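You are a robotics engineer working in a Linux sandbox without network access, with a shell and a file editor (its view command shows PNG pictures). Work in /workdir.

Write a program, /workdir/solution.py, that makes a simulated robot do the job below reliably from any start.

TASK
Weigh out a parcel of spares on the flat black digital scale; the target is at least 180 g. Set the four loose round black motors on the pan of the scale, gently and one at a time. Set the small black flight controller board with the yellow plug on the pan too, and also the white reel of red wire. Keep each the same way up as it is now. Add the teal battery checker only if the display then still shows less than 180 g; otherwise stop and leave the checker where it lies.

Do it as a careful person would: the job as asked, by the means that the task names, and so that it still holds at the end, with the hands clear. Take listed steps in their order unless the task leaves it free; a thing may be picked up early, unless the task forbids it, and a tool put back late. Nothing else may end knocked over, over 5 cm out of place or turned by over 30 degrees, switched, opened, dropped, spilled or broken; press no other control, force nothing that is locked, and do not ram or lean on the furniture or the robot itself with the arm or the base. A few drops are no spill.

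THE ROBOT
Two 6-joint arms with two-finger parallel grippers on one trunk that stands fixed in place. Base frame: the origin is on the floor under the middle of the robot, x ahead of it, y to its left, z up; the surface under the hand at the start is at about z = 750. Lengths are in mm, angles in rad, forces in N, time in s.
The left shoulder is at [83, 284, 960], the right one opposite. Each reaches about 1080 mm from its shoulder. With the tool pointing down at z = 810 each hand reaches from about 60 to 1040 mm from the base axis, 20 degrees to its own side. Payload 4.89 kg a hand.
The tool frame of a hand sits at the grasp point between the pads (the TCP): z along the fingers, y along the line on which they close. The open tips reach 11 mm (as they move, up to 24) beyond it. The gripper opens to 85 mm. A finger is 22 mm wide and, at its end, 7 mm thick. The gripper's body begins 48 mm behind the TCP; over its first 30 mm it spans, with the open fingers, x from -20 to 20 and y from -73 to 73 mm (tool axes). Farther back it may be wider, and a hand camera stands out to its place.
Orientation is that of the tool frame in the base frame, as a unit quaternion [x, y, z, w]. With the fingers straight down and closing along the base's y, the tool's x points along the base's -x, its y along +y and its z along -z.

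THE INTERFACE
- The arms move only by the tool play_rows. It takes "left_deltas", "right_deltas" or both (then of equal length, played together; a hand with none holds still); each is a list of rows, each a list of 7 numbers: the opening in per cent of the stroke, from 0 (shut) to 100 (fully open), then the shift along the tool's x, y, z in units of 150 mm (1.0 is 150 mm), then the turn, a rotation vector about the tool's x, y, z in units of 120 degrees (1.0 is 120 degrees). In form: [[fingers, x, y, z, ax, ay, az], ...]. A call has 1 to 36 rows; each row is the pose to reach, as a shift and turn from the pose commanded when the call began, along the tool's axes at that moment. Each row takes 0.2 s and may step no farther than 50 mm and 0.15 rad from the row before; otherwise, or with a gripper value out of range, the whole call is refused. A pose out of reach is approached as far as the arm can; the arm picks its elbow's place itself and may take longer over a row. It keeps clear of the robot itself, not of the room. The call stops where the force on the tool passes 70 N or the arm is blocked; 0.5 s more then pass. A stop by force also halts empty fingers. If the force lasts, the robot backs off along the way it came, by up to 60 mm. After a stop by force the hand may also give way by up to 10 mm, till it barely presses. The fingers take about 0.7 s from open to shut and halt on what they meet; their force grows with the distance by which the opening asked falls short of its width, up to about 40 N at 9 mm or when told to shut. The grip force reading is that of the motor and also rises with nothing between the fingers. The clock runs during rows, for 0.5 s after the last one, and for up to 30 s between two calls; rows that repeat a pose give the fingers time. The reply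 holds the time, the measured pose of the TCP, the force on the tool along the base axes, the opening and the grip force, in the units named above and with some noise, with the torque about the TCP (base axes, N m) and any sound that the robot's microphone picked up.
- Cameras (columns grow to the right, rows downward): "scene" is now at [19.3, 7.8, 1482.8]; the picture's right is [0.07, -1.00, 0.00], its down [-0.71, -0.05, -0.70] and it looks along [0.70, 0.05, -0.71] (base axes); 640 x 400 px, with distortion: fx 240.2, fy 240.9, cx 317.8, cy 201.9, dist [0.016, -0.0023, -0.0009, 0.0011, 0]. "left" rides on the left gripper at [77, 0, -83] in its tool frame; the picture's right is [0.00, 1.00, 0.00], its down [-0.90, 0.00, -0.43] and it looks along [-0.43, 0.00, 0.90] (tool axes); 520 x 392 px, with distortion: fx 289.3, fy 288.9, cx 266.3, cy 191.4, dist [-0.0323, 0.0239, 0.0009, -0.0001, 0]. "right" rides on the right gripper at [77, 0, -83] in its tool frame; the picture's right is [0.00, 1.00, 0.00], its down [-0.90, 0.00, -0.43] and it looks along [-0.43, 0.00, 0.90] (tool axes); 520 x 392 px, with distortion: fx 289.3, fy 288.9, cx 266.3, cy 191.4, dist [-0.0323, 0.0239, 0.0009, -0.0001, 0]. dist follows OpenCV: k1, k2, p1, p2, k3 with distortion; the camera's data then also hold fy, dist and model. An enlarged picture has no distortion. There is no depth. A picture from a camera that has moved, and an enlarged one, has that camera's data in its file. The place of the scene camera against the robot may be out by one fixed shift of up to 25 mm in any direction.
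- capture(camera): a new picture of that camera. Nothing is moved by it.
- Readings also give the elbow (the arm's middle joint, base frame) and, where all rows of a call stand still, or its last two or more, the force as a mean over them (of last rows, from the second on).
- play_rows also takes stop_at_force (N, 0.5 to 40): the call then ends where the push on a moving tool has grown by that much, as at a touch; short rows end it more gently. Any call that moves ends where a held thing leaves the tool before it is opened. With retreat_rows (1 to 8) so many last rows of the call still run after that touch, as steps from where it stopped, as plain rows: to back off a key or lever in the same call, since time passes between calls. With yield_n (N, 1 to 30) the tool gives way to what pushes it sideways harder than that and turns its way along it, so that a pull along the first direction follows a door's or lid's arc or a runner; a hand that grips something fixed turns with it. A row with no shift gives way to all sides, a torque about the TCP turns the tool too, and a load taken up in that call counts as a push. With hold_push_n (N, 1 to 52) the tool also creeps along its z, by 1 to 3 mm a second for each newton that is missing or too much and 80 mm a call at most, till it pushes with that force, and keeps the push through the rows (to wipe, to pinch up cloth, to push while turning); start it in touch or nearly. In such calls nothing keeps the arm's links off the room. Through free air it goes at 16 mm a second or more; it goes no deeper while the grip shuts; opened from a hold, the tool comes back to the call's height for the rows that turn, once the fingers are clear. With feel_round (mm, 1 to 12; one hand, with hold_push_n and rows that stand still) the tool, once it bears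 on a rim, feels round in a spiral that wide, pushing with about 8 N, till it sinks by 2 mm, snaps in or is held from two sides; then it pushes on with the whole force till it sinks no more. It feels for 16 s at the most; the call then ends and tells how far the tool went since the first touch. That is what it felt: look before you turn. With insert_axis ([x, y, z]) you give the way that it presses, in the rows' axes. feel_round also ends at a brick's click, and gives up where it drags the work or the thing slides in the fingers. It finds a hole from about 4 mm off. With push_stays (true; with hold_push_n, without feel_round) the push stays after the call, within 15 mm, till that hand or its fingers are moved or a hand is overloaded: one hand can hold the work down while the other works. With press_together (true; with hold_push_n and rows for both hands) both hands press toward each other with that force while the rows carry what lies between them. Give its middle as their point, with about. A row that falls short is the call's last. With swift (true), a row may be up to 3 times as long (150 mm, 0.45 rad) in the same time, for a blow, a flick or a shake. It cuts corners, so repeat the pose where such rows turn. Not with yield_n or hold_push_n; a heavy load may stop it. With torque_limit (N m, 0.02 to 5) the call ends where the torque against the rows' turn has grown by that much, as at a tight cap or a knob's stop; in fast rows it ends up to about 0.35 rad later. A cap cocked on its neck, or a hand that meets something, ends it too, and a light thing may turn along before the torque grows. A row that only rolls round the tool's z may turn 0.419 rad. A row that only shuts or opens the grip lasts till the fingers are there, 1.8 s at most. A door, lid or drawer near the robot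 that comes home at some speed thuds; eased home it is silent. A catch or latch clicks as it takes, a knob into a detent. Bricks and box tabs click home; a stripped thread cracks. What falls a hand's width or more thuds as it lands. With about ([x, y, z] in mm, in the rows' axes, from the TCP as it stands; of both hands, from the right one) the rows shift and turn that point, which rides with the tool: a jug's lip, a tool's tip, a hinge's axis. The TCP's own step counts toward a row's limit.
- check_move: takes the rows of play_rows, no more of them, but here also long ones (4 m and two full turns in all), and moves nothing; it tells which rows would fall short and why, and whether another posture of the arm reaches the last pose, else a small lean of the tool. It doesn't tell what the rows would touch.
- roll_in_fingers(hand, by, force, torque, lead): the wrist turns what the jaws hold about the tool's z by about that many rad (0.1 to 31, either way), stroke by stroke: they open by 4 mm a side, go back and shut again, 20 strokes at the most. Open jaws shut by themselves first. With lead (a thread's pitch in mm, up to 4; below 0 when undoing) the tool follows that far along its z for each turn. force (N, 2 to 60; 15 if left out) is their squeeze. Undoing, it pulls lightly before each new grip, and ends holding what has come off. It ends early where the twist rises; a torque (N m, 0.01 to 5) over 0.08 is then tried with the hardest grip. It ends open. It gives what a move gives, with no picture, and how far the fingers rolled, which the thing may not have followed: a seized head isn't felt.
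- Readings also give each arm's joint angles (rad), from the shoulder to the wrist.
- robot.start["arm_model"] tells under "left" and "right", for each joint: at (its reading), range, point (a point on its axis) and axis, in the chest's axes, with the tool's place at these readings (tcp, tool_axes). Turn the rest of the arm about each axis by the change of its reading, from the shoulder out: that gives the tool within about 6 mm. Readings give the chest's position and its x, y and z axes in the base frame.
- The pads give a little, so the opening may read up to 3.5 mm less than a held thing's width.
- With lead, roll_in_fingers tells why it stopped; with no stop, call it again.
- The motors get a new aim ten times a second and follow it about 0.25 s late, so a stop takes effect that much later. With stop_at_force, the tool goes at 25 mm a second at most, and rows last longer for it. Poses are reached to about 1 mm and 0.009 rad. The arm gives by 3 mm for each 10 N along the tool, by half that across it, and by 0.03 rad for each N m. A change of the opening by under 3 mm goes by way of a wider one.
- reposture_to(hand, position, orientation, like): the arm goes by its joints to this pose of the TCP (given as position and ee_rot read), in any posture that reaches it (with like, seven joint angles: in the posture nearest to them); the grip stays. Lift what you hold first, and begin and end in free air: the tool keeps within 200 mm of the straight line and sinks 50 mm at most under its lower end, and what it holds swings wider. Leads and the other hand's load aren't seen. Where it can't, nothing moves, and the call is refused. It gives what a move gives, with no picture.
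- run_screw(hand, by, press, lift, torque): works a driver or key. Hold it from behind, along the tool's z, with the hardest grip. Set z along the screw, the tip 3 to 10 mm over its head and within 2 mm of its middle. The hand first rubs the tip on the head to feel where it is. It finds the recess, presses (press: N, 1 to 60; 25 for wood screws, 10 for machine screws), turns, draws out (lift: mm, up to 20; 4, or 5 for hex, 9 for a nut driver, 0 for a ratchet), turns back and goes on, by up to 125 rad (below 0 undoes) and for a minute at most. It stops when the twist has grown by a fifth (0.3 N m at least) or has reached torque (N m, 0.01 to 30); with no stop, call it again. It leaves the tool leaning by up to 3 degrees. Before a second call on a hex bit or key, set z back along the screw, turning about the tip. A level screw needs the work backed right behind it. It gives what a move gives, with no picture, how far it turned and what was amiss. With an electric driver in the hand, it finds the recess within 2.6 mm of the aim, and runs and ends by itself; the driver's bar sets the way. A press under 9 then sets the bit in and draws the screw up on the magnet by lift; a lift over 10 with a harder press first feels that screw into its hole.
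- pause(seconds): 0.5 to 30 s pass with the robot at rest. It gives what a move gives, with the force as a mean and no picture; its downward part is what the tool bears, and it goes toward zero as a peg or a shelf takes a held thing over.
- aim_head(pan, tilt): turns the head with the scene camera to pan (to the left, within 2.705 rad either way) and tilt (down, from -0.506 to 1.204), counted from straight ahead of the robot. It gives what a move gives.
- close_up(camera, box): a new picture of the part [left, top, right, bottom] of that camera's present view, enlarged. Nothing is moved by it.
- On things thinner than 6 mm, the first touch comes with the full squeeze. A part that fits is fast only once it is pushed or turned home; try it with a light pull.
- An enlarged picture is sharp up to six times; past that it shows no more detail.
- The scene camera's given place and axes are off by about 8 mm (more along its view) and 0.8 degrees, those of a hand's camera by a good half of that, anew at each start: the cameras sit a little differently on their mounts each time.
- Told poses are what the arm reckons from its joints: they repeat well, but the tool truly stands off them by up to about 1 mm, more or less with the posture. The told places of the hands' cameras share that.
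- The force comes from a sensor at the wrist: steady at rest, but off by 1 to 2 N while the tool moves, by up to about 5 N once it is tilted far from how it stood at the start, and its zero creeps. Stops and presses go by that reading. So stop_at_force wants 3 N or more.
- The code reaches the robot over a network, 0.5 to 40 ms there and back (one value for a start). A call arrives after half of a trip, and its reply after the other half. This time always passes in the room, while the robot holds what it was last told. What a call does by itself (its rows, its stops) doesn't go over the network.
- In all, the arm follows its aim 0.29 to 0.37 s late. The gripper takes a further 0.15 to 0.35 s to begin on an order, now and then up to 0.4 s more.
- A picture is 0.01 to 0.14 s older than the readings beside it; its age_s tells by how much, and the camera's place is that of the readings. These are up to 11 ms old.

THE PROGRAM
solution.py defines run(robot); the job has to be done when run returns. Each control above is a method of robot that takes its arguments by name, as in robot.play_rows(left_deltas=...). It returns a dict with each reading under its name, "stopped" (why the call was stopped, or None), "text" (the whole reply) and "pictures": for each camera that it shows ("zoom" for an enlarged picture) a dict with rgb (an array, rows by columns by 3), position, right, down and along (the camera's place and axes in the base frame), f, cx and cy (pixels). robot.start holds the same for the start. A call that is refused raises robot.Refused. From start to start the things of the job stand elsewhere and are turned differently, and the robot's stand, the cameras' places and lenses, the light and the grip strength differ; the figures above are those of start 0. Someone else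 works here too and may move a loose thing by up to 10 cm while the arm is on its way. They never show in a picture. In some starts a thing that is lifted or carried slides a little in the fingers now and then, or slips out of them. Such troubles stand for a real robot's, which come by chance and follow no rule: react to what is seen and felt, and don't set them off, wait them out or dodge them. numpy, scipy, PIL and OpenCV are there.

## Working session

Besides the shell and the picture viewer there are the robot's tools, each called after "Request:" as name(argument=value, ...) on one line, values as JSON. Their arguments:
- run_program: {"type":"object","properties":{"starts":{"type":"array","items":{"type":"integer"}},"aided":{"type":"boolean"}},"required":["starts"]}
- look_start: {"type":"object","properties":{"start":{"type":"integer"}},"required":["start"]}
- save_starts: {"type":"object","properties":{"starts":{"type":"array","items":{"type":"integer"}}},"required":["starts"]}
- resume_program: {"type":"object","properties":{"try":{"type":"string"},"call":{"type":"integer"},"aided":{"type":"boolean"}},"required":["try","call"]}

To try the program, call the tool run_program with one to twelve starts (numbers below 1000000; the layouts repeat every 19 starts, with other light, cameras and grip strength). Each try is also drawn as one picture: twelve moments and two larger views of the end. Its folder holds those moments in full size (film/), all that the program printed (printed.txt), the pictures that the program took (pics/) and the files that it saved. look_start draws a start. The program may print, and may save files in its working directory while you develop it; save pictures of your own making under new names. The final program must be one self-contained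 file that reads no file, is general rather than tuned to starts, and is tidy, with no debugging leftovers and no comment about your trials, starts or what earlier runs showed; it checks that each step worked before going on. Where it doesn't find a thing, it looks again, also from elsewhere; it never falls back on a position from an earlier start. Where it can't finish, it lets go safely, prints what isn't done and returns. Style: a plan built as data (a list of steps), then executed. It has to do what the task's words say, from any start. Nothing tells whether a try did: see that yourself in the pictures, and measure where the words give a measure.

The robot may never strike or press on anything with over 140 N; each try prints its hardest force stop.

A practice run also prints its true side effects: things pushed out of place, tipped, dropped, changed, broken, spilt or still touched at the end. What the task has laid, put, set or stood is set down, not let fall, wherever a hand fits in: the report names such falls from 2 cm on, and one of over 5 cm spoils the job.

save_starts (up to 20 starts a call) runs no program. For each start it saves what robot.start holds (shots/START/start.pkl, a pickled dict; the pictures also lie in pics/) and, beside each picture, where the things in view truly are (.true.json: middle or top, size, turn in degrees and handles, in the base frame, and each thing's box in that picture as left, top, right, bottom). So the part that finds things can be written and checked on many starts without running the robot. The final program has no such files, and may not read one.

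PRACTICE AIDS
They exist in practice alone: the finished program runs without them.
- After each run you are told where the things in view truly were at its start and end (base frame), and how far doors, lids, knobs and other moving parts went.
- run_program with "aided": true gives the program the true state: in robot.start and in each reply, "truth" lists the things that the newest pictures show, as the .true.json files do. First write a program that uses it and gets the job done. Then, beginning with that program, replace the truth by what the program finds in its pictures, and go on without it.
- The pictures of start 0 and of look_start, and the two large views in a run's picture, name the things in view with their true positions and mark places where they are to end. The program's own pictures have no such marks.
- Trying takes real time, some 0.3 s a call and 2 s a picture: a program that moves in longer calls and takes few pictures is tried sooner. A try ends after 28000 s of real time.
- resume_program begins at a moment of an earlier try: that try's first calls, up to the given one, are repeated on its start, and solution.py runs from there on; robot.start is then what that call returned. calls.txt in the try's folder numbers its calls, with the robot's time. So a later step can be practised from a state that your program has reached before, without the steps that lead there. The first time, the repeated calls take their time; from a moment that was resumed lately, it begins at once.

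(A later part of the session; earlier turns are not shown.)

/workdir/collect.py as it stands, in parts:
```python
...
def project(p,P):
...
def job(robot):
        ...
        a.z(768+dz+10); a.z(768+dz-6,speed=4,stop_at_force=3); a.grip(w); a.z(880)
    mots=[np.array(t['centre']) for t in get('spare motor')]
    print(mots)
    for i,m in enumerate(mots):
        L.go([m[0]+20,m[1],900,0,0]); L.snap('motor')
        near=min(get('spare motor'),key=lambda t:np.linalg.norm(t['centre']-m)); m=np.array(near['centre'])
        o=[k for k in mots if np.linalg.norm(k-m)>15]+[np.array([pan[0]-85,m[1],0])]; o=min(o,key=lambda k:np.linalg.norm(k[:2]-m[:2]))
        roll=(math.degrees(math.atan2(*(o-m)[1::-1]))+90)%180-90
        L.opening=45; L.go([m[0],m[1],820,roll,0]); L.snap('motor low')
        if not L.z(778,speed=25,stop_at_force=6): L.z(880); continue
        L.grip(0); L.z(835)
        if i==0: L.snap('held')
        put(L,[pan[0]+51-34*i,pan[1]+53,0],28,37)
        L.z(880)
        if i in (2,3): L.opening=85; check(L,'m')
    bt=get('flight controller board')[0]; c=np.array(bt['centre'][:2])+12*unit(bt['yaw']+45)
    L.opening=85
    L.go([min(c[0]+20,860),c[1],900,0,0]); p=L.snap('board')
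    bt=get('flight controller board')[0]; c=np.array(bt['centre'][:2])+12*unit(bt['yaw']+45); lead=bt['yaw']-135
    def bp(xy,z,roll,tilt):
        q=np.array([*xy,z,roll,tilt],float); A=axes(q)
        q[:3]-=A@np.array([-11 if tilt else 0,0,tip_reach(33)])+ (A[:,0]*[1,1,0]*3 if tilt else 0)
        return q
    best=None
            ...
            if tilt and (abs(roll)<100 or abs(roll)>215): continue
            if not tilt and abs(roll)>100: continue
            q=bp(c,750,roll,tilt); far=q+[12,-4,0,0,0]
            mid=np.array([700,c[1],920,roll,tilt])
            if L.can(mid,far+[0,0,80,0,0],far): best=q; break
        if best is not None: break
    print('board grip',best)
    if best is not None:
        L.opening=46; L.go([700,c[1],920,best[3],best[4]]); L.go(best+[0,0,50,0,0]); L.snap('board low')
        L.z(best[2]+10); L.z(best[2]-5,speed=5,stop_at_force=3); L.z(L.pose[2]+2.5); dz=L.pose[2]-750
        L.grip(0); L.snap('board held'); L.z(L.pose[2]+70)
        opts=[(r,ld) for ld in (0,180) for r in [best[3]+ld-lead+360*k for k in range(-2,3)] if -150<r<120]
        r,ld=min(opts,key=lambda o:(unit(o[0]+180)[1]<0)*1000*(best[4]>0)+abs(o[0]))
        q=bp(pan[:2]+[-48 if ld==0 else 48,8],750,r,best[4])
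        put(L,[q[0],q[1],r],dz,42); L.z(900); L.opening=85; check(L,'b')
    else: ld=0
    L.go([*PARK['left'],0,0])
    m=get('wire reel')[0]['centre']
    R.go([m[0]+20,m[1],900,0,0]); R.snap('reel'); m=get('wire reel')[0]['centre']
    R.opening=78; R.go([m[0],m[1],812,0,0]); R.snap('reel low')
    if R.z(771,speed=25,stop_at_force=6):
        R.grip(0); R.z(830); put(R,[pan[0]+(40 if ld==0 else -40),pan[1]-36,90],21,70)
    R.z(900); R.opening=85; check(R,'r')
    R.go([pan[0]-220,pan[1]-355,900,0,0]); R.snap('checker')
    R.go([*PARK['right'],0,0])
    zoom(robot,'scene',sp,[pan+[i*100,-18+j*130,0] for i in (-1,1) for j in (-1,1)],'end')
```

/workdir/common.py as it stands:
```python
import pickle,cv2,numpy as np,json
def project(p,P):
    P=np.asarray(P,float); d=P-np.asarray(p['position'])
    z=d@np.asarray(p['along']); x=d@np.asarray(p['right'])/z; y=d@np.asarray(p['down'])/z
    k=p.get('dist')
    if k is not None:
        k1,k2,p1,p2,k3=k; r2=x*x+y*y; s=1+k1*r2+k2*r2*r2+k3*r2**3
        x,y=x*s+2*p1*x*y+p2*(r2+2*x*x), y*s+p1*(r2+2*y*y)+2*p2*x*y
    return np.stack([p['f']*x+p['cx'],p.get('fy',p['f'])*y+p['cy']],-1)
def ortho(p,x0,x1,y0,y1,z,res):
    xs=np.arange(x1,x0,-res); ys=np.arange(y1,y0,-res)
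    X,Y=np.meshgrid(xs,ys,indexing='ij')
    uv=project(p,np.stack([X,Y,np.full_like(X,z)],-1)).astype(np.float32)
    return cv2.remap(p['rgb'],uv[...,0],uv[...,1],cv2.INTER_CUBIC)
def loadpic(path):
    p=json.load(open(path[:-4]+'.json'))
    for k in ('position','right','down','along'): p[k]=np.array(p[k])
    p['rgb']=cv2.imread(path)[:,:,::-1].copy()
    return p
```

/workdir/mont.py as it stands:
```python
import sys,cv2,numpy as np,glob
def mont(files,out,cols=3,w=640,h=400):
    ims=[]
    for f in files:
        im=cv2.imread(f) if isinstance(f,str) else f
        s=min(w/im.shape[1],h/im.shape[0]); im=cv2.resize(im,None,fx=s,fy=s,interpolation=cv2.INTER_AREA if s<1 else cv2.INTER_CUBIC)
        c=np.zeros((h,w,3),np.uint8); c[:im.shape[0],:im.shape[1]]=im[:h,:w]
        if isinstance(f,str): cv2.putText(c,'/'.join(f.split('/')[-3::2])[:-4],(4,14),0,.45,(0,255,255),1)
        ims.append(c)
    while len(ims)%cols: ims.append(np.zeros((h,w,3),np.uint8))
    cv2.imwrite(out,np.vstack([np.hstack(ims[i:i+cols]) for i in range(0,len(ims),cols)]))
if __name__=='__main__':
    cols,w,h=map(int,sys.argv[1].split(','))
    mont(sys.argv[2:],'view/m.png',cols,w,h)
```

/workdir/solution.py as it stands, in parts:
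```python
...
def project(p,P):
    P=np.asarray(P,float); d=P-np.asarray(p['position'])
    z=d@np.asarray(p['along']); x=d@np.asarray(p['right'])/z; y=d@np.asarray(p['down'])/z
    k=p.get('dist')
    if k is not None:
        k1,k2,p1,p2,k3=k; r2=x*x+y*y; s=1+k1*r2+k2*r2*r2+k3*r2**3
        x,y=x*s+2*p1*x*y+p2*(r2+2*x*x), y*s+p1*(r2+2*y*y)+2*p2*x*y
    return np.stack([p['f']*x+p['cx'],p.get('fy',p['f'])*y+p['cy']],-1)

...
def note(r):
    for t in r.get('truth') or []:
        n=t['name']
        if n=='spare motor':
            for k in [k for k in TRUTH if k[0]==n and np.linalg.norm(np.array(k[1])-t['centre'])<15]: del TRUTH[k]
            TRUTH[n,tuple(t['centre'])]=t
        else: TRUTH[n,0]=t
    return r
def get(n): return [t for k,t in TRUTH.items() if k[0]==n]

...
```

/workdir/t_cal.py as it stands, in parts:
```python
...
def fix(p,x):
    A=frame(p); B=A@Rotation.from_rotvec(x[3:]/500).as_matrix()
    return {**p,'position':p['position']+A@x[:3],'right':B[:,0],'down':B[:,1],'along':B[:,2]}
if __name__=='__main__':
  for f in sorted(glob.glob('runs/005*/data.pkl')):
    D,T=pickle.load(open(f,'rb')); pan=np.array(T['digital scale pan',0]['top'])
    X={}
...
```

View /workdir/view/m.png

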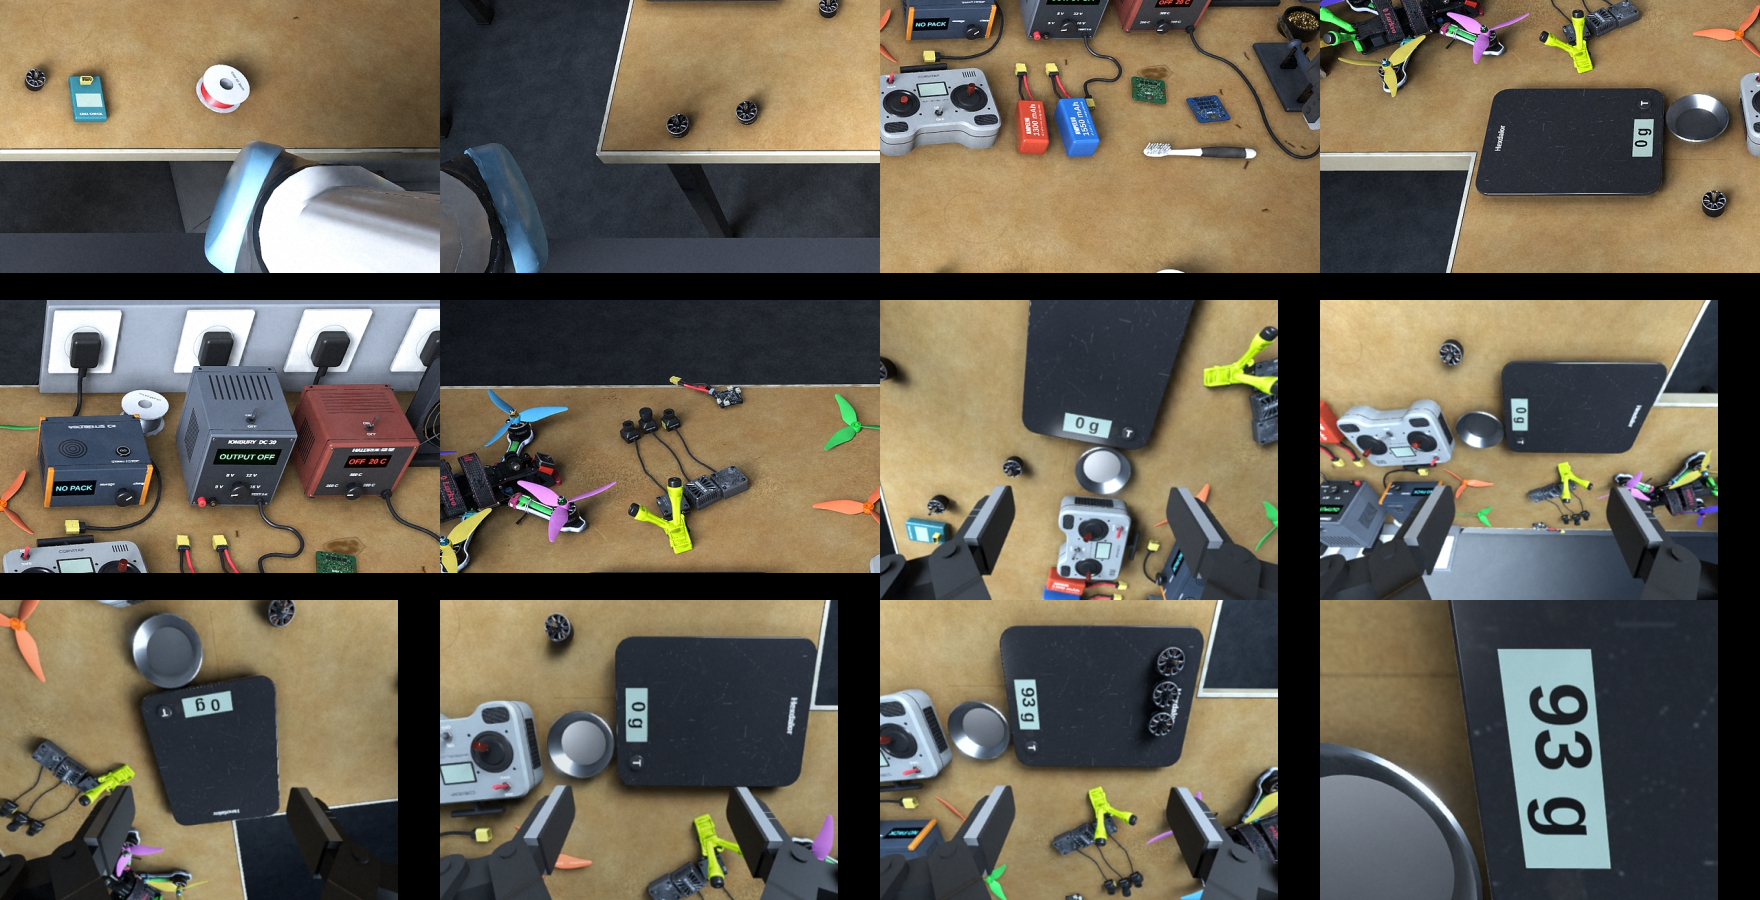

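```bash
cd /workdir; cat > t_geo.py <<'EOF'
from t_cal import *
D,T=pickle.load(open('runs/005_start1/data.pkl','rb')); X=pickle.load(open('runs/005_start1/cal.pkl','rb'))
def local(p,c,yaw,z,hw,hh,res):
    a=np.radians(yaw); u,v=np.meshgrid(np.arange(-hw,hw,res),-np.arange(-hh,hh,res))
    P=np.stack([c[0]+u*np.cos(a)-v*np.sin(a),c[1]+u*np.sin(a)+v*np.cos(a),u*0+z],-1)
    uv=project(p,P).astype(np.float32); im=cv2.remap(p['rgb'],uv[...,0],uv[...,1],cv2.INTER_CUBIC)[:,:,::-1].copy()
    st=10 if res<.4 else 20
    for k in range(-200,200,st):
        c_=int((k+hw)/res); cv2.line(im,(c_,0),(c_,10),(0,255,255)); cv2.putText(im,str(k),(c_-8,22),0,.35,(0,255,255))
        r=int((hh-k)/res); cv2.line(im,(0,r),(10,r),(0,255,255)); cv2.putText(im,str(k),(12,r+4),0,.35,(0,255,255))
    return im
g=lambda tag,i=0:[fix(d[2],X[d[1]]) for d in D if d[0]==tag][i]
pan=np.array(T['digital scale pan',0]['top'])
b=T['flight controller board',0]; a=np.radians(b['yaw']+45); c=np.array(b['centre'][:2])+12*np.array([np.cos(a),np.sin(a)]); lead=b['yaw']-135
e=np.array([np.cos(np.radians(lead)),np.sin(np.radians(lead))])
ims=[local(g('calib',7),pan[:2]+[0,-18],0,768,130,130,.5),
 local(g('board low'),c,lead,755,40,40,80/520), local(g('board'),c+e*50,lead,754,65,65,.25),
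 local(g('motor low'),[441,-73],0,770.5,26,26,.1), local(g('reel'),[453,-178],0,778,52,52,.2), local(g('checker'),pan[:2]+[-240,-355],0,765,52,52,.2)]
from mont import mont
mont(ims,'view/m.png',3,520,520)
EOF
python3 t_geo.py
```

```text
(no output)
```

View /workdir/view/m.png

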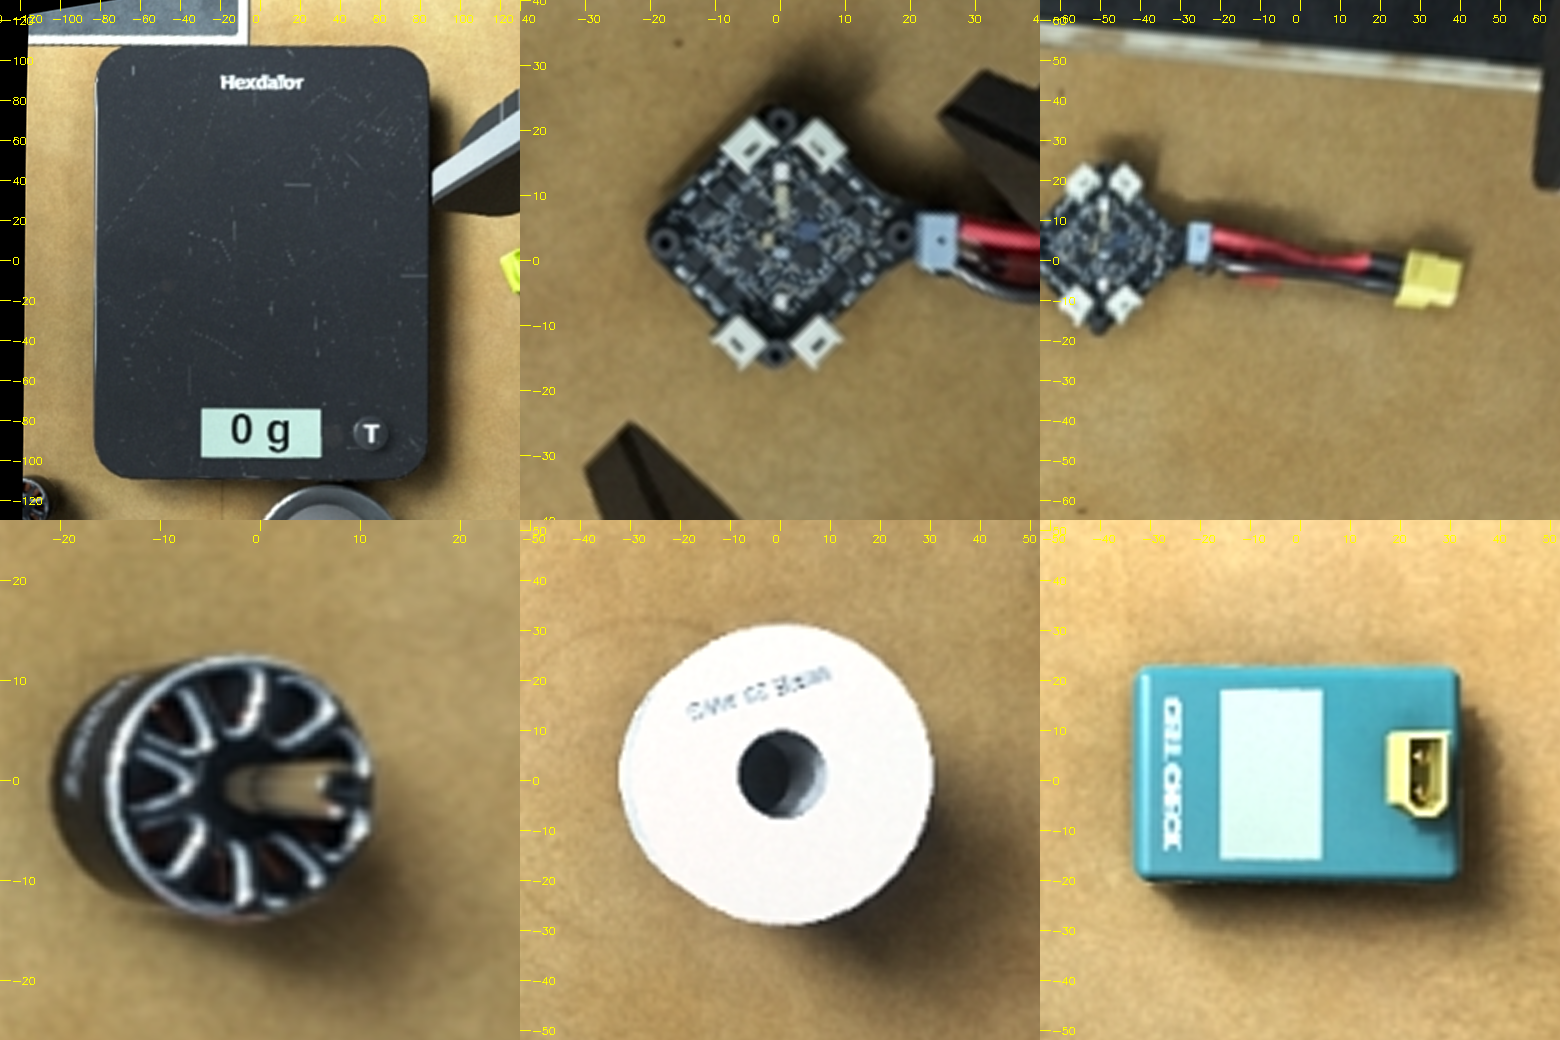

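```bash
cd /workdir; mkdir -p src; cat > src/a_head.py <<'EOF'
"""Weigh out a parcel of spares: four motors, the board and the reel, and the checker only if needed.

The head camera surveys the bench, the hand cameras place each thing exactly, and the
scale's display confirms every step.  Lengths are in mm, angles in degrees.
"""
import itertools
import math
from dataclasses import dataclass, replace

import cv2
import numpy as np
from scipy import ndimage
from scipy.optimize import least_squares
from scipy.spatial.transform import Rotation

TABLE = 750.0
TARGET_GRAMS = 180


class Failed(Exception):
    """A step did not work; the message says what was seen or felt."""


def unit(angle):
    return np.array([math.cos(math.radians(angle)), math.sin(math.radians(angle))])


def turned(points, angle):
    c, s = unit(angle)
    return np.asarray(points, float) @ np.array([[c, s], [-s, c]])


def wrapped(angle, period=360):
    return (angle + period / 2) % period - period / 2


def distance(a, b):
    return float(np.linalg.norm(np.subtract(a, b)))


EOF
cat > src/b_models.py <<'EOF'
# ---------------------------------------------------------------- what the things look like

def disc(radius, x=0.0, y=0.0):
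    return np.array([radius * unit(a) for a in range(0, 360, 15)]) + (x, y)


def box(x0, y0, x1, y1, corner=0.0):
    ends = [(x1 - corner, y1 - corner), (x0 + corner, y1 - corner),
            (x0 + corner, y0 + corner), (x1 - corner, y0 + corner)]
    return np.array([end + corner * unit(90 * k + a) for k, end in enumerate(ends) for a in (0, 30, 60, 90)])


def strip(start, end, width):
    along = np.subtract(end, start)
    side = turned(along, 90) * width / 2 / np.linalg.norm(along)
    return np.array([start + side, end + side, end - side, start - side])


BLACK, SILVER, WHITE = (38, 40, 46), (175, 182, 192), (232, 236, 240)
RED, YELLOW, LCD, WOOD = (195, 50, 62), (205, 195, 85), (185, 212, 200), (168, 138, 88)


@dataclass(frozen=True, eq=False)
class Kind:
    """A sort of thing, drawn as convex prisms (colour, bottom, top, outline), lowest first."""
    name: str
    prisms: tuple
    face: float          # height of the face that it is recognised by
    period: float        # turn after which it looks the same again
    pixel: float         # mm a pixel that a search for it needs
    likeness: float      # least score that counts as having found it
    width: float = 0.0   # between the pads
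    grips: tuple = ()    # directions of the camera side of the hand that grip it; none: any

    @property
    def radius(self):
        return max(np.linalg.norm(outline, axis=1).max() for *_, outline in self.prisms)

    @property
    def height(self):
        return max(top for _, _, top, _ in self.prisms)


def motor_window(angle, inset):
    ends = [disc(1.9 - inset, 6.9, 0), disc(2.2 - inset, 10.6, 1.4), disc(2.2 - inset, 10.6, -1.4)]
    return turned(np.vstack(ends), angle)


MOTOR = Kind("motor", (
    (BLACK, 0, 17, disc(14)), (SILVER, 17, 17.5, disc(13.8)), (BLACK, 17.5, 17.5, disc(13.1)),
    *((SILVER, 17.5, 17.5, motor_window(a, 0)) for a in range(0, 360, 40)),
    *(((48, 36, 34), 17.5, 17.5, motor_window(a, 0.9)) for a in range(0, 360, 40)),
    ((125, 112, 95), 17.5, 32, disc(2.5))),
    face=17.5, period=40, pixel=1.5, likeness=0.5, width=28)
BOARD = Kind("flight controller board", (
    ((52, 56, 62), 1, 4, turned(box(-15.7, -15.7, 15.7, 15.7, 2.5), 45)),
    (BLACK, 1, 4, box(15, -4.5, 22, 4.5)),
    (BLACK, 2, 5, strip((27, -3), (45, -7.5), 4)), (BLACK, 2, 4, strip((45, -7.5), (75, -10.5), 4)),
    (BLACK, 2, 4, strip((66, -6), (75, -7), 4)),
    (RED, 2, 5, strip((27, 1.5), (48, -3), 4.5)), (RED, 2, 4, strip((48, -3), (67, -5.5), 4)),
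    (YELLOW, 0, 5, strip((74.5, -9), (89, -11), 11)),
    ((140, 165, 195), 2, 7, box(21, -4.5, 27, 4.5)),
    *(((190, 200, 195), 3, 6, turned(box(-3, -3, 3, 3), 45) + (x, y)) for x in (-6, 6) for y in (-15, 15))),
    face=5, period=360, pixel=1.5, likeness=0.6, width=33, grips=(45, 135, 225, 315))
REEL = Kind("wire reel", (
    (WHITE, 0, 2, disc(30)), (RED, 2, 26, disc(25)), (WHITE, 26, 28, disc(30)),
    ((90, 92, 100), 28, 28, disc(8.7))),
    face=28, period=0, pixel=2.5, likeness=0.65, width=60)
CHECKER = Kind("battery checker", (
    ((52, 140, 155), 0, 14, box(-33, -22, 33, 22, 3)), (LCD, 14, 14, box(-16, -17, 4.5, 17)),
    ((140, 185, 198), 14, 14, box(-27, -15, -24, 15)),
    (YELLOW, 14, 23, box(17, -8, 25, 8)), ((110, 100, 45), 23, 23, box(18.5, -6, 23.5, 6))),
    face=14, period=360, pixel=2.5, likeness=0.6, width=44, grips=(0, 180))
SCALE = Kind("scale", (
    ((52, 54, 62), 0, 18, box(-84, -109, 84, 109, 17)), (LCD, 18, 18, box(-30, -98.5, 30, -73.5)),
    ((150, 152, 158), 18, 18, box(-21, 87, 21, 93)), ((140, 142, 148), 18, 18, disc(4, 55, -86))),
    face=18, period=360, pixel=4, likeness=0.6)
PAN = (-73, -52, 73, 88)
DISPLAY = (-30, -98.5, 30, -73.5)


@dataclass(frozen=True, eq=False)
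class Thing:
    kind: Kind
    xy: np.ndarray
    yaw: float = 0.0
    base: float = TABLE
    score: float = 1.0

    def to_world(self, points):
        return self.xy + turned(points, self.yaw)

    def to_local(self, points):
        return turned(np.subtract(points, self.xy), -self.yaw)


EOF
cat > src/c_vision.py <<'EOF'
# ---------------------------------------------------------------- seeing

class Picture:
    """A picture and its camera; `error` is the camera's own shift (mm) and turn (rad) on its mount."""

    def __init__(self, data, error=np.zeros(6)):
        told = np.array([data["right"], data["down"], data["along"]], float).T
        self.rgb = np.ascontiguousarray(data["rgb"])
        self.position = np.array(data["position"], float) + told @ error[:3]
        self.axes = told @ Rotation.from_rotvec(error[3:]).as_matrix()
        self.focal = np.array([data["f"], data.get("fy", data["f"])])
        self.centre = np.array([data["cx"], data["cy"]])
        self.dist = data.get("dist", np.zeros(5))
        self.size = np.array(self.rgb.shape[1::-1])

    def pixels(self, xy, z):
        xy = np.asarray(xy, float)
        local = (np.concatenate([xy, np.broadcast_to(z, xy.shape[:-1])[..., None]], -1) - self.position) @ self.axes
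        x, y = (np.clip(local[..., k] / np.maximum(local[..., 2], 1), -2, 2) for k in (0, 1))
        k1, k2, p1, p2, k3 = self.dist
        r2 = x * x + y * y
        radial = 1 + r2 * (k1 + r2 * (k2 + r2 * k3))
        bent = [x * radial + 2 * p1 * x * y + p2 * (r2 + 2 * x * x), y * radial + p1 * (r2 + 2 * y * y) + 2 * p2 * x * y]
        return np.stack(bent, -1) * self.focal + self.centre

    def box_round(self, xy, z):
        """The part of the picture that holds these points, or None where it shows none of it."""
        uv = self.pixels(xy, z)
        low, high = np.maximum(uv.min(0), 0).astype(int), np.minimum(uv.max(0), self.size).astype(int)
        return [*low.tolist(), *high.tolist()] if (high - low).min() > 12 else None


def grid(centre, half, pixel, yaw=0.0):
    """Places of the cells of a square map; columns run along its x, rows along its y."""
    steps = np.arange(-round(half / pixel), round(half / pixel) + 1) * pixel
    return centre + turned(np.stack(np.meshgrid(steps, steps), -1), yaw)


def top_view(pictures, cells, z):
    """The plane at height z as the pictures (taken from one place) show it, and which cells they cover."""
    pixel = distance(cells[0, 0], cells[0, 1])
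    total, weights = np.zeros((*cells.shape[:2], 3), np.float32), np.zeros(cells.shape[:2], np.float32)
    for picture in pictures:
        uv = picture.pixels(cells, z).astype(np.float32)
        weight = np.clip(np.minimum(uv, picture.size - 1 - uv).min(-1), 0, 30) * (picture.focal[0] / 300) ** 4
        if weight.any():
            shrink = picture.focal[0] * pixel / distance((*cells[weight > 0].mean(0), z), picture.position)
            source = cv2.GaussianBlur(picture.rgb, (0, 0), 0.35 * shrink) if shrink > 1.3 else picture.rgb
            total += weight[..., None] * cv2.remap(source, uv[..., 0], uv[..., 1], cv2.INTER_LINEAR)
            weights += weight
    seen = weights > 0
    total[seen] /= weights[seen][:, None]
    total[~seen] = WOOD
    return total, seen


def drawing(thing, eye, pixel, ground):
    """How the thing would look in a top view at the height of its face: colours, and where it is."""
    kind, fine = thing.kind, 3
    face = thing.base + kind.face

    def seen_at(outline, z):
        return ((thing.to_world(outline) - eye[:2]) * (eye[2] - face) / (eye[2] - thing.base - z)
                + eye[:2] - thing.xy) / pixel

    hulls = [np.vstack([seen_at(outline, bottom), seen_at(outline, top)]) for _, bottom, top, outline in kind.prisms]
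    corner = np.floor(np.vstack(hulls).min(0) - 4)
    size = (np.ceil(np.vstack(hulls).max(0) + 5) - corner).astype(int)
    canvas = np.full((size[1] * fine, size[0] * fine, 4), (*ground, 0), np.uint8)
    for (colour, *_), hull in zip(kind.prisms, hulls):
        points = np.round(((hull - corner + 0.5) * fine - 0.5) * 8).astype(np.int32)
        cv2.fillConvexPoly(canvas, cv2.convexHull(points), (*colour, 255), cv2.LINE_8, 3)
    canvas = cv2.resize(canvas, tuple(size), interpolation=cv2.INTER_AREA).astype(np.float32)
    return cv2.GaussianBlur(canvas[..., :3], (0, 0), 0.7), (canvas[..., 3] > 127).astype(np.uint8), -corner


def match(view, colours, mask, origin):
    """For each cell of the view, how well the drawing fits with its origin there."""
    height, width = mask.shape
    x, y = origin.astype(int)
    padded = cv2.copyMakeBorder(view, y, height - 1 - y, x, width - 1 - x, cv2.BORDER_REPLICATE)
    scores = cv2.matchTemplate(padded, colours, cv2.TM_CCOEFF_NORMED, mask=mask)
    return np.where(np.abs(scores) <= 1, scores, 0)


def grown(mask, cells):
    return cv2.dilate(mask, cv2.getStructuringElement(cv2.MORPH_ELLIPSE, (2 * cells + 1,) * 2))


def refine(pictures, guess):
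    """The best fit near a guess, scored by its outline against the ground and by its own pattern."""
    kind, eye = guess.kind, pictures[0].position
    pixel, slack = kind.pixel / 2.5, 8
    step = min(4.0, math.degrees(1.5 * pixel / kind.radius))
    cells = grid(guess.xy, 1.15 * kind.radius + 0.9 * kind.height + (slack + 6) * pixel, pixel)
    view, seen = top_view(pictures, cells, guess.base + kind.face)
    middle = len(cells) // 2
    best = replace(guess, score=-1.0)
    for turn in np.arange(-5, 6) * step if kind.period else [0]:
        trial = replace(guess, yaw=guess.yaw + turn)
        _, mask, origin = drawing(trial, eye, pixel, WOOD)
        left, top = (middle - origin).astype(int)
        window = np.s_[top - slack:top + mask.shape[0] + slack, left - slack:left + mask.shape[1] + slack]
        if min(left, top) < slack or view[window].shape[:2] != tuple(np.add(mask.shape, 2 * slack)):
            continue
        if seen[window][slack:-slack, slack:-slack][mask > 0].mean() < 0.9:
            continue
        rim = grown(mask, 4) > grown(mask, 2)
        ground = np.median(view[window][slack:-slack, slack:-slack][rim], axis=0)
        colours, _, _ = drawing(trial, eye, pixel, ground)
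        outline, pattern = (cv2.matchTemplate(view[window], colours, cv2.TM_CCOEFF_NORMED, mask=m)
                            for m in (grown(mask, 4), 1 - grown(1 - mask, 2)))
        scores = np.sqrt(np.nan_to_num(outline).clip(0, 1) * np.nan_to_num(pattern).clip(0, 1))
        _, score, _, at = cv2.minMaxLoc(scores)
        if score > best.score:
            best = replace(trial, xy=guess.xy + (np.array(at) - slack) * pixel, score=score)
    return best


def search(pictures, kind, centre, half, base=TABLE, tries=5):
    """Fits of a kind that stand on the level `base` within a square, best first."""
    cells = grid(centre, half + kind.radius, kind.pixel)
    view, seen = top_view(pictures, cells, base + kind.face)
    ground = WOOD if base < TABLE + 5 else SCALE.prisms[0][0]
    step = min(10.0, math.degrees(4 * kind.pixel / kind.radius))
    yaws = np.arange(0, kind.period or 1, step)
    fits = []
    for yaw in yaws:
        colours, mask, origin = drawing(Thing(kind, np.array(centre), yaw, base), pictures[0].position, kind.pixel, ground)
        fits.append(match(view, colours, grown(mask, 2), origin))
    scores, best_yaw = np.max(fits, axis=0), yaws[np.argmax(fits, axis=0)]
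    scores[~seen | (np.abs(cells - centre).max(-1) > half)] = 0
    found = []
    for _ in range(tries):
        at = np.unravel_index(scores.argmax(), scores.shape)
        if scores[at] < 0.3:
            break
        found.append(refine(pictures, refine(pictures, Thing(kind, cells[at], best_yaw[at], base))))
        scores[np.linalg.norm(cells - cells[at], axis=-1) < 20] = 0
    distinct = []
    for thing in sorted(found, key=lambda t: -t.score):
        if all(distance(thing.xy, other.xy) > 20 for other in distinct):
            distinct.append(thing)
    return distinct


EOF
cat > build.sh <<'EOF'
cat src/*.py > solution.py
EOF
cat src/a_head.py src/b_models.py src/c_vision.py > vis.py
cat > t_find.py <<'EOF'
from vis import *
import pickle,glob,time,sys
def f(ts,truth):
    return ' | '.join('%.2f (%.0f,%.0f;%.0f)%s'%(t.score,*t.xy,t.yaw,'*%.1f'%min(distance(t.xy,q) for q in truth) if min(distance(t.xy,q) for q in truth)<45 else '') for t in ts)
for fn in sorted(glob.glob('runs/005*/data.pkl')):
    D,T=pickle.load(open(fn,'rb')); X=pickle.load(open(fn.replace('data','cal'),'rb')); print(fn)
    for k in X: X[k]=X[k]/[1,1,1,500,500,500]
    pan=np.array(T['digital scale pan',0]['top'][:2]); b=T['flight controller board',0]
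    truth={SCALE:[pan+[0,-18]],MOTOR:[t['centre'][:2] for k,t in T.items() if k[0]=='spare motor'],BOARD:[b['centre'][:2]+12.4*unit(b['yaw']+29)],REEL:[T['wire reel',0]['centre'][:2]],CHECKER:[pan+[-240,-355]]}
    tiles=[Picture(d[2]) for d in D if d[0] in('tile','scene')]
    for k in truth:
        t=time.time(); r=search(tiles,k,np.array([620,-80]),480,tries=25 if k is MOTOR else 4); print(' ',k.name[:5],'%.1fs'%(time.time()-t),f(r[:6 if k is MOTOR else 2],truth[k]))
    for tag,k in (('motor',MOTOR),('motor low',MOTOR),('board',BOARD),('board low',BOARD),('reel',REEL),('reel low',REEL),('checker',CHECKER),('pan',SCALE)):
        out=[]
        for d in D:
            if d[0]==tag:
                r=search([Picture(d[2],X[d[1]])],k,np.array(d[3][:2]),15 if 'low' in tag else 110,tries=1 if 'low' in tag else 3); out.append(f(r[:1],truth[k]))
        print('   ',tag,' || '.join(out))
EOF
python3 t_find.py
```

```text
runs/005_start1/data.pkl
  scale 5.4s 0.76 (573,150;359)*33.0 | 0.63 (130,-249;18)
  motor 11.8s 0.56 (1020,-325;23) | 0.54 (1018,-241;25) | 0.53 (977,181;12) | 0.52 (744,-186;30) | 0.51 (891,327;21) | 0.50 (1044,-299;24)
  fligh 29.6s 0.64 (987,116;276) | 0.52 (622,-255;194)
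  wire  0.3s 0.83 (476,-187;0)*25.2 | -1.00 (962,-272;0)
  batte 4.0s 0.79 (315,-200;0)*17.8 | 0.64 (644,-19;323)
    motor 0.31 (573,10;41) || 0.25 (435,16;10)*17.8 || 0.26 (300,50;24)*8.8 || 0.56 (353,204;34)*0.1
    motor low 0.55 (440,-74;16)*1.0 || 0.57 (419,23;-4)*0.7 || 0.56 (291,52;4)*1.0 || 0.57 (353,203;34)*0.9
    board 0.75 (928,110;276)*1.3
    board low 0.46 (925,116;71)*5.8
    reel 0.94 (453,-176;0)*1.9
    reel low 0.89 (453,-176;0)*2.5
    checker 0.72 (300,-188;0)*1.6
    pan 0.78 (540,147;0)*0.1 || 0.78 (542,147;-1)*1.6 || 0.69 (540,146;0)*0.5 || 0.44 (531,47;146)
runs/005_start13/data.pkl
  scale 4.9s 0.82 (553,192;359)*13.7 | 0.61 (128,-251;18)
  motor 10.9s 0.56 (974,-268;26) | 0.52 (976,-428;15) | 0.52 (1096,-526;15) | 0.51 (973,-185;28) | 0.51 (1044,288;25) | 0.50 (998,-238;25)
  fligh 28.3s 0.67 (942,163;32)*17.6 | 0.53 (603,-201;196)
  wire  0.4s 0.86 (263,-285;0)*15.2 | 0.36 (470,30;0)
  batte 4.4s 0.85 (308,-150;0)*12.5 | 0.66 (621,27;330)
    motor 0.56 (422,118;24)*2.1 || 0.49 (379,199;10)*1.1 || 0.50 (422,117;24)*1.0 || 0.42 (401,146;-7)*37.4
    motor low 0.51 (301,172;26)*1.1 || 0.56 (380,199;10)*0.8 || 0.59 (422,117;24)*1.1 || 0.72 (312,62;4)*1.3
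    board 0.61 (926,169;208)*0.9
    board low 0.60 (926,169;208)*0.9
    reel 0.94 (256,-271;0)*1.5
    reel low 0.90 (255,-272;0)*2.5
    checker 0.85 (299,-140;0)*1.4
    pan 0.81 (541,199;0)*1.9 || 0.80 (540,199;0)*1.8 || 0.68 (541,198;-0)*1.7 || 0.69 (539,196;1)*1.3
runs/005_start15/data.pkl
  scale 5.8s 0.80 (510,108;1)*23.2 | 0.61 (132,-239;20)
  motor 11.6s 0.54 (953,-352;19) | 0.52 (975,-304;25) | 0.51 (684,-222;26) | 0.50 (956,-528;15) | 0.49 (825,284;15) | 0.47 (904,148;30)
  fligh 30.8s 0.67 (964,200;137) | 0.51 (518,-3;192)
  wire  0.4s 0.85 (342,-409;0)*19.6 | -1.00 (895,-300;0)
  batte 4.4s 0.85 (266,-239;2)*16.0 | 0.65 (582,-62;329)
    motor 0.33 (336,-114;23)*12.7 || 0.34 (254,-29;23)*12.4 || 0.33 (262,13;26)*13.1 || 0.27 (248,64;3)*5.1
    motor low 0.53 (324,-106;0)*2.5 || 0.59 (243,-21;4)*1.9 || 0.57 (251,20;4)*1.3 || 0.64 (242,67;4)*1.4
    board 0.76 (920,175;136)*1.6
    board low 0.73 (920,175;137)*1.6
    reel 0.94 (322,-407;0)*0.2
    reel low 0.88 (322,-407;0)*0.5
    checker 0.86 (251,-240;0)*0.8
    pan 0.79 (490,97;0)*0.5 || 0.79 (490,97;-0)*0.5 || 0.69 (490,97;0)*0.5 || 0.72 (491,97;-0)*0.9
runs/005_start3/data.pkl
  scale 6.5s 0.82 (588,148;-1)*2.2 | 0.67 (138,-239;363)
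  motor 11.8s 0.61 (491,-25;26)*4.8 | 0.56 (1007,-312;23) | 0.52 (964,198;30) | 0.51 (1011,-475;15) | 0.50 (1033,-282;25) | 0.48 (1006,-149;-11)
  fligh 29.4s 0.56 (1002,110;244)*0.4 | 0.49 (926,-470;184)
  wire  0.4s 0.85 (356,-386;0)*11.0 | 0.33 (510,-470;0)
  batte 4.3s 0.82 (344,-195;0)*7.8 | 0.63 (654,-22;310)
    motor 0.58 (377,-119;14)*0.9 || 0.58 (327,86;26)*1.0 || 0.50 (309,173;34)*1.0 || 0.58 (496,-24;26)*0.6
    motor low 0.61 (376,-120;14)*1.0 || 0.67 (327,86;26)*1.2 || 0.69 (310,173;34)*1.0 || 0.62 (495,-24;26)*1.0
    board 0.51 (967,5;157)
    board low 0.58 (1002,110;245)*1.6
    reel 
    reel low 
    checker 
    pan 0.84 (592,147;-1)*1.6 || 0.83 (590,148;0)*1.1 || 0.25 (1064,265;322)
```

```bash
cd /workdir; cat > t_cmp.py <<'EOF'
from vis import *
import pickle,glob,time,sys
from mont import mont
def pair(pics,t):
    px=t.kind.pixel/2.5; half=t.kind.radius+14
    view,_=top_view(pics,grid(t.xy,half,px),t.base+t.kind.face)
    col,mask,o=drawing(t,pics[0].position,px,WOOD)
    M=np.float32([[1,0,len(view)//2-o[0]],[0,1,len(view)//2-o[1]]])
    col=cv2.warpAffine(col,M,view.shape[:2],borderValue=WOOD)
    return np.vstack([view,col]).clip(0,255).astype(np.uint8)[:,:,::-1]
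if __name__=='__main__':
  ims=[]
  for fn in sorted(glob.glob('runs/005*/data.pkl')):
    D,T=pickle.load(open(fn,'rb')); X=pickle.load(open(fn.replace('data','cal'),'rb'))
    for k in X: X[k]=X[k]/[1,1,1,500,500,500]
    tiles=[Picture(d[2]) for d in D if d[0] in('tile','scene')]
    pan=np.array(T['digital scale pan',0]['top'][:2])
    mots=[np.array(t['centre'][:2],float) for k,t in T.items() if k[0]=='spare motor']
    sh=search(tiles,SCALE,pan,60,tries=1)[0].xy-pan-[0,-18]
    for i in (0,2):
        t=search(tiles,MOTOR,mots[i]+sh*.75,15,tries=1); 
        t=t[0] if t else Thing(MOTOR,mots[i]+sh*.75); print('%.2f'%t.score,end=' '); ims.append(pair(tiles,t))
        d=[d for d in D if d[0]=='motor'][i]; p=[Picture(d[2],X[d[1]])]
        t=max((refine(p,Thing(MOTOR,mots[i],y)) for y in (0,20)),key=lambda t:t.score); print('%.2f'%t.score,end=' '); ims.append(pair(p,t))
    print()
  mont(ims,'view/m.png',8,200,400)
EOF
python3 t_cmp.py
```

```text
0.55 0.58 0.30 0.59 
0.50 0.41 0.60 0.50 
0.54 0.56 0.56 0.56 
0.59 0.60 0.46 0.49 
```

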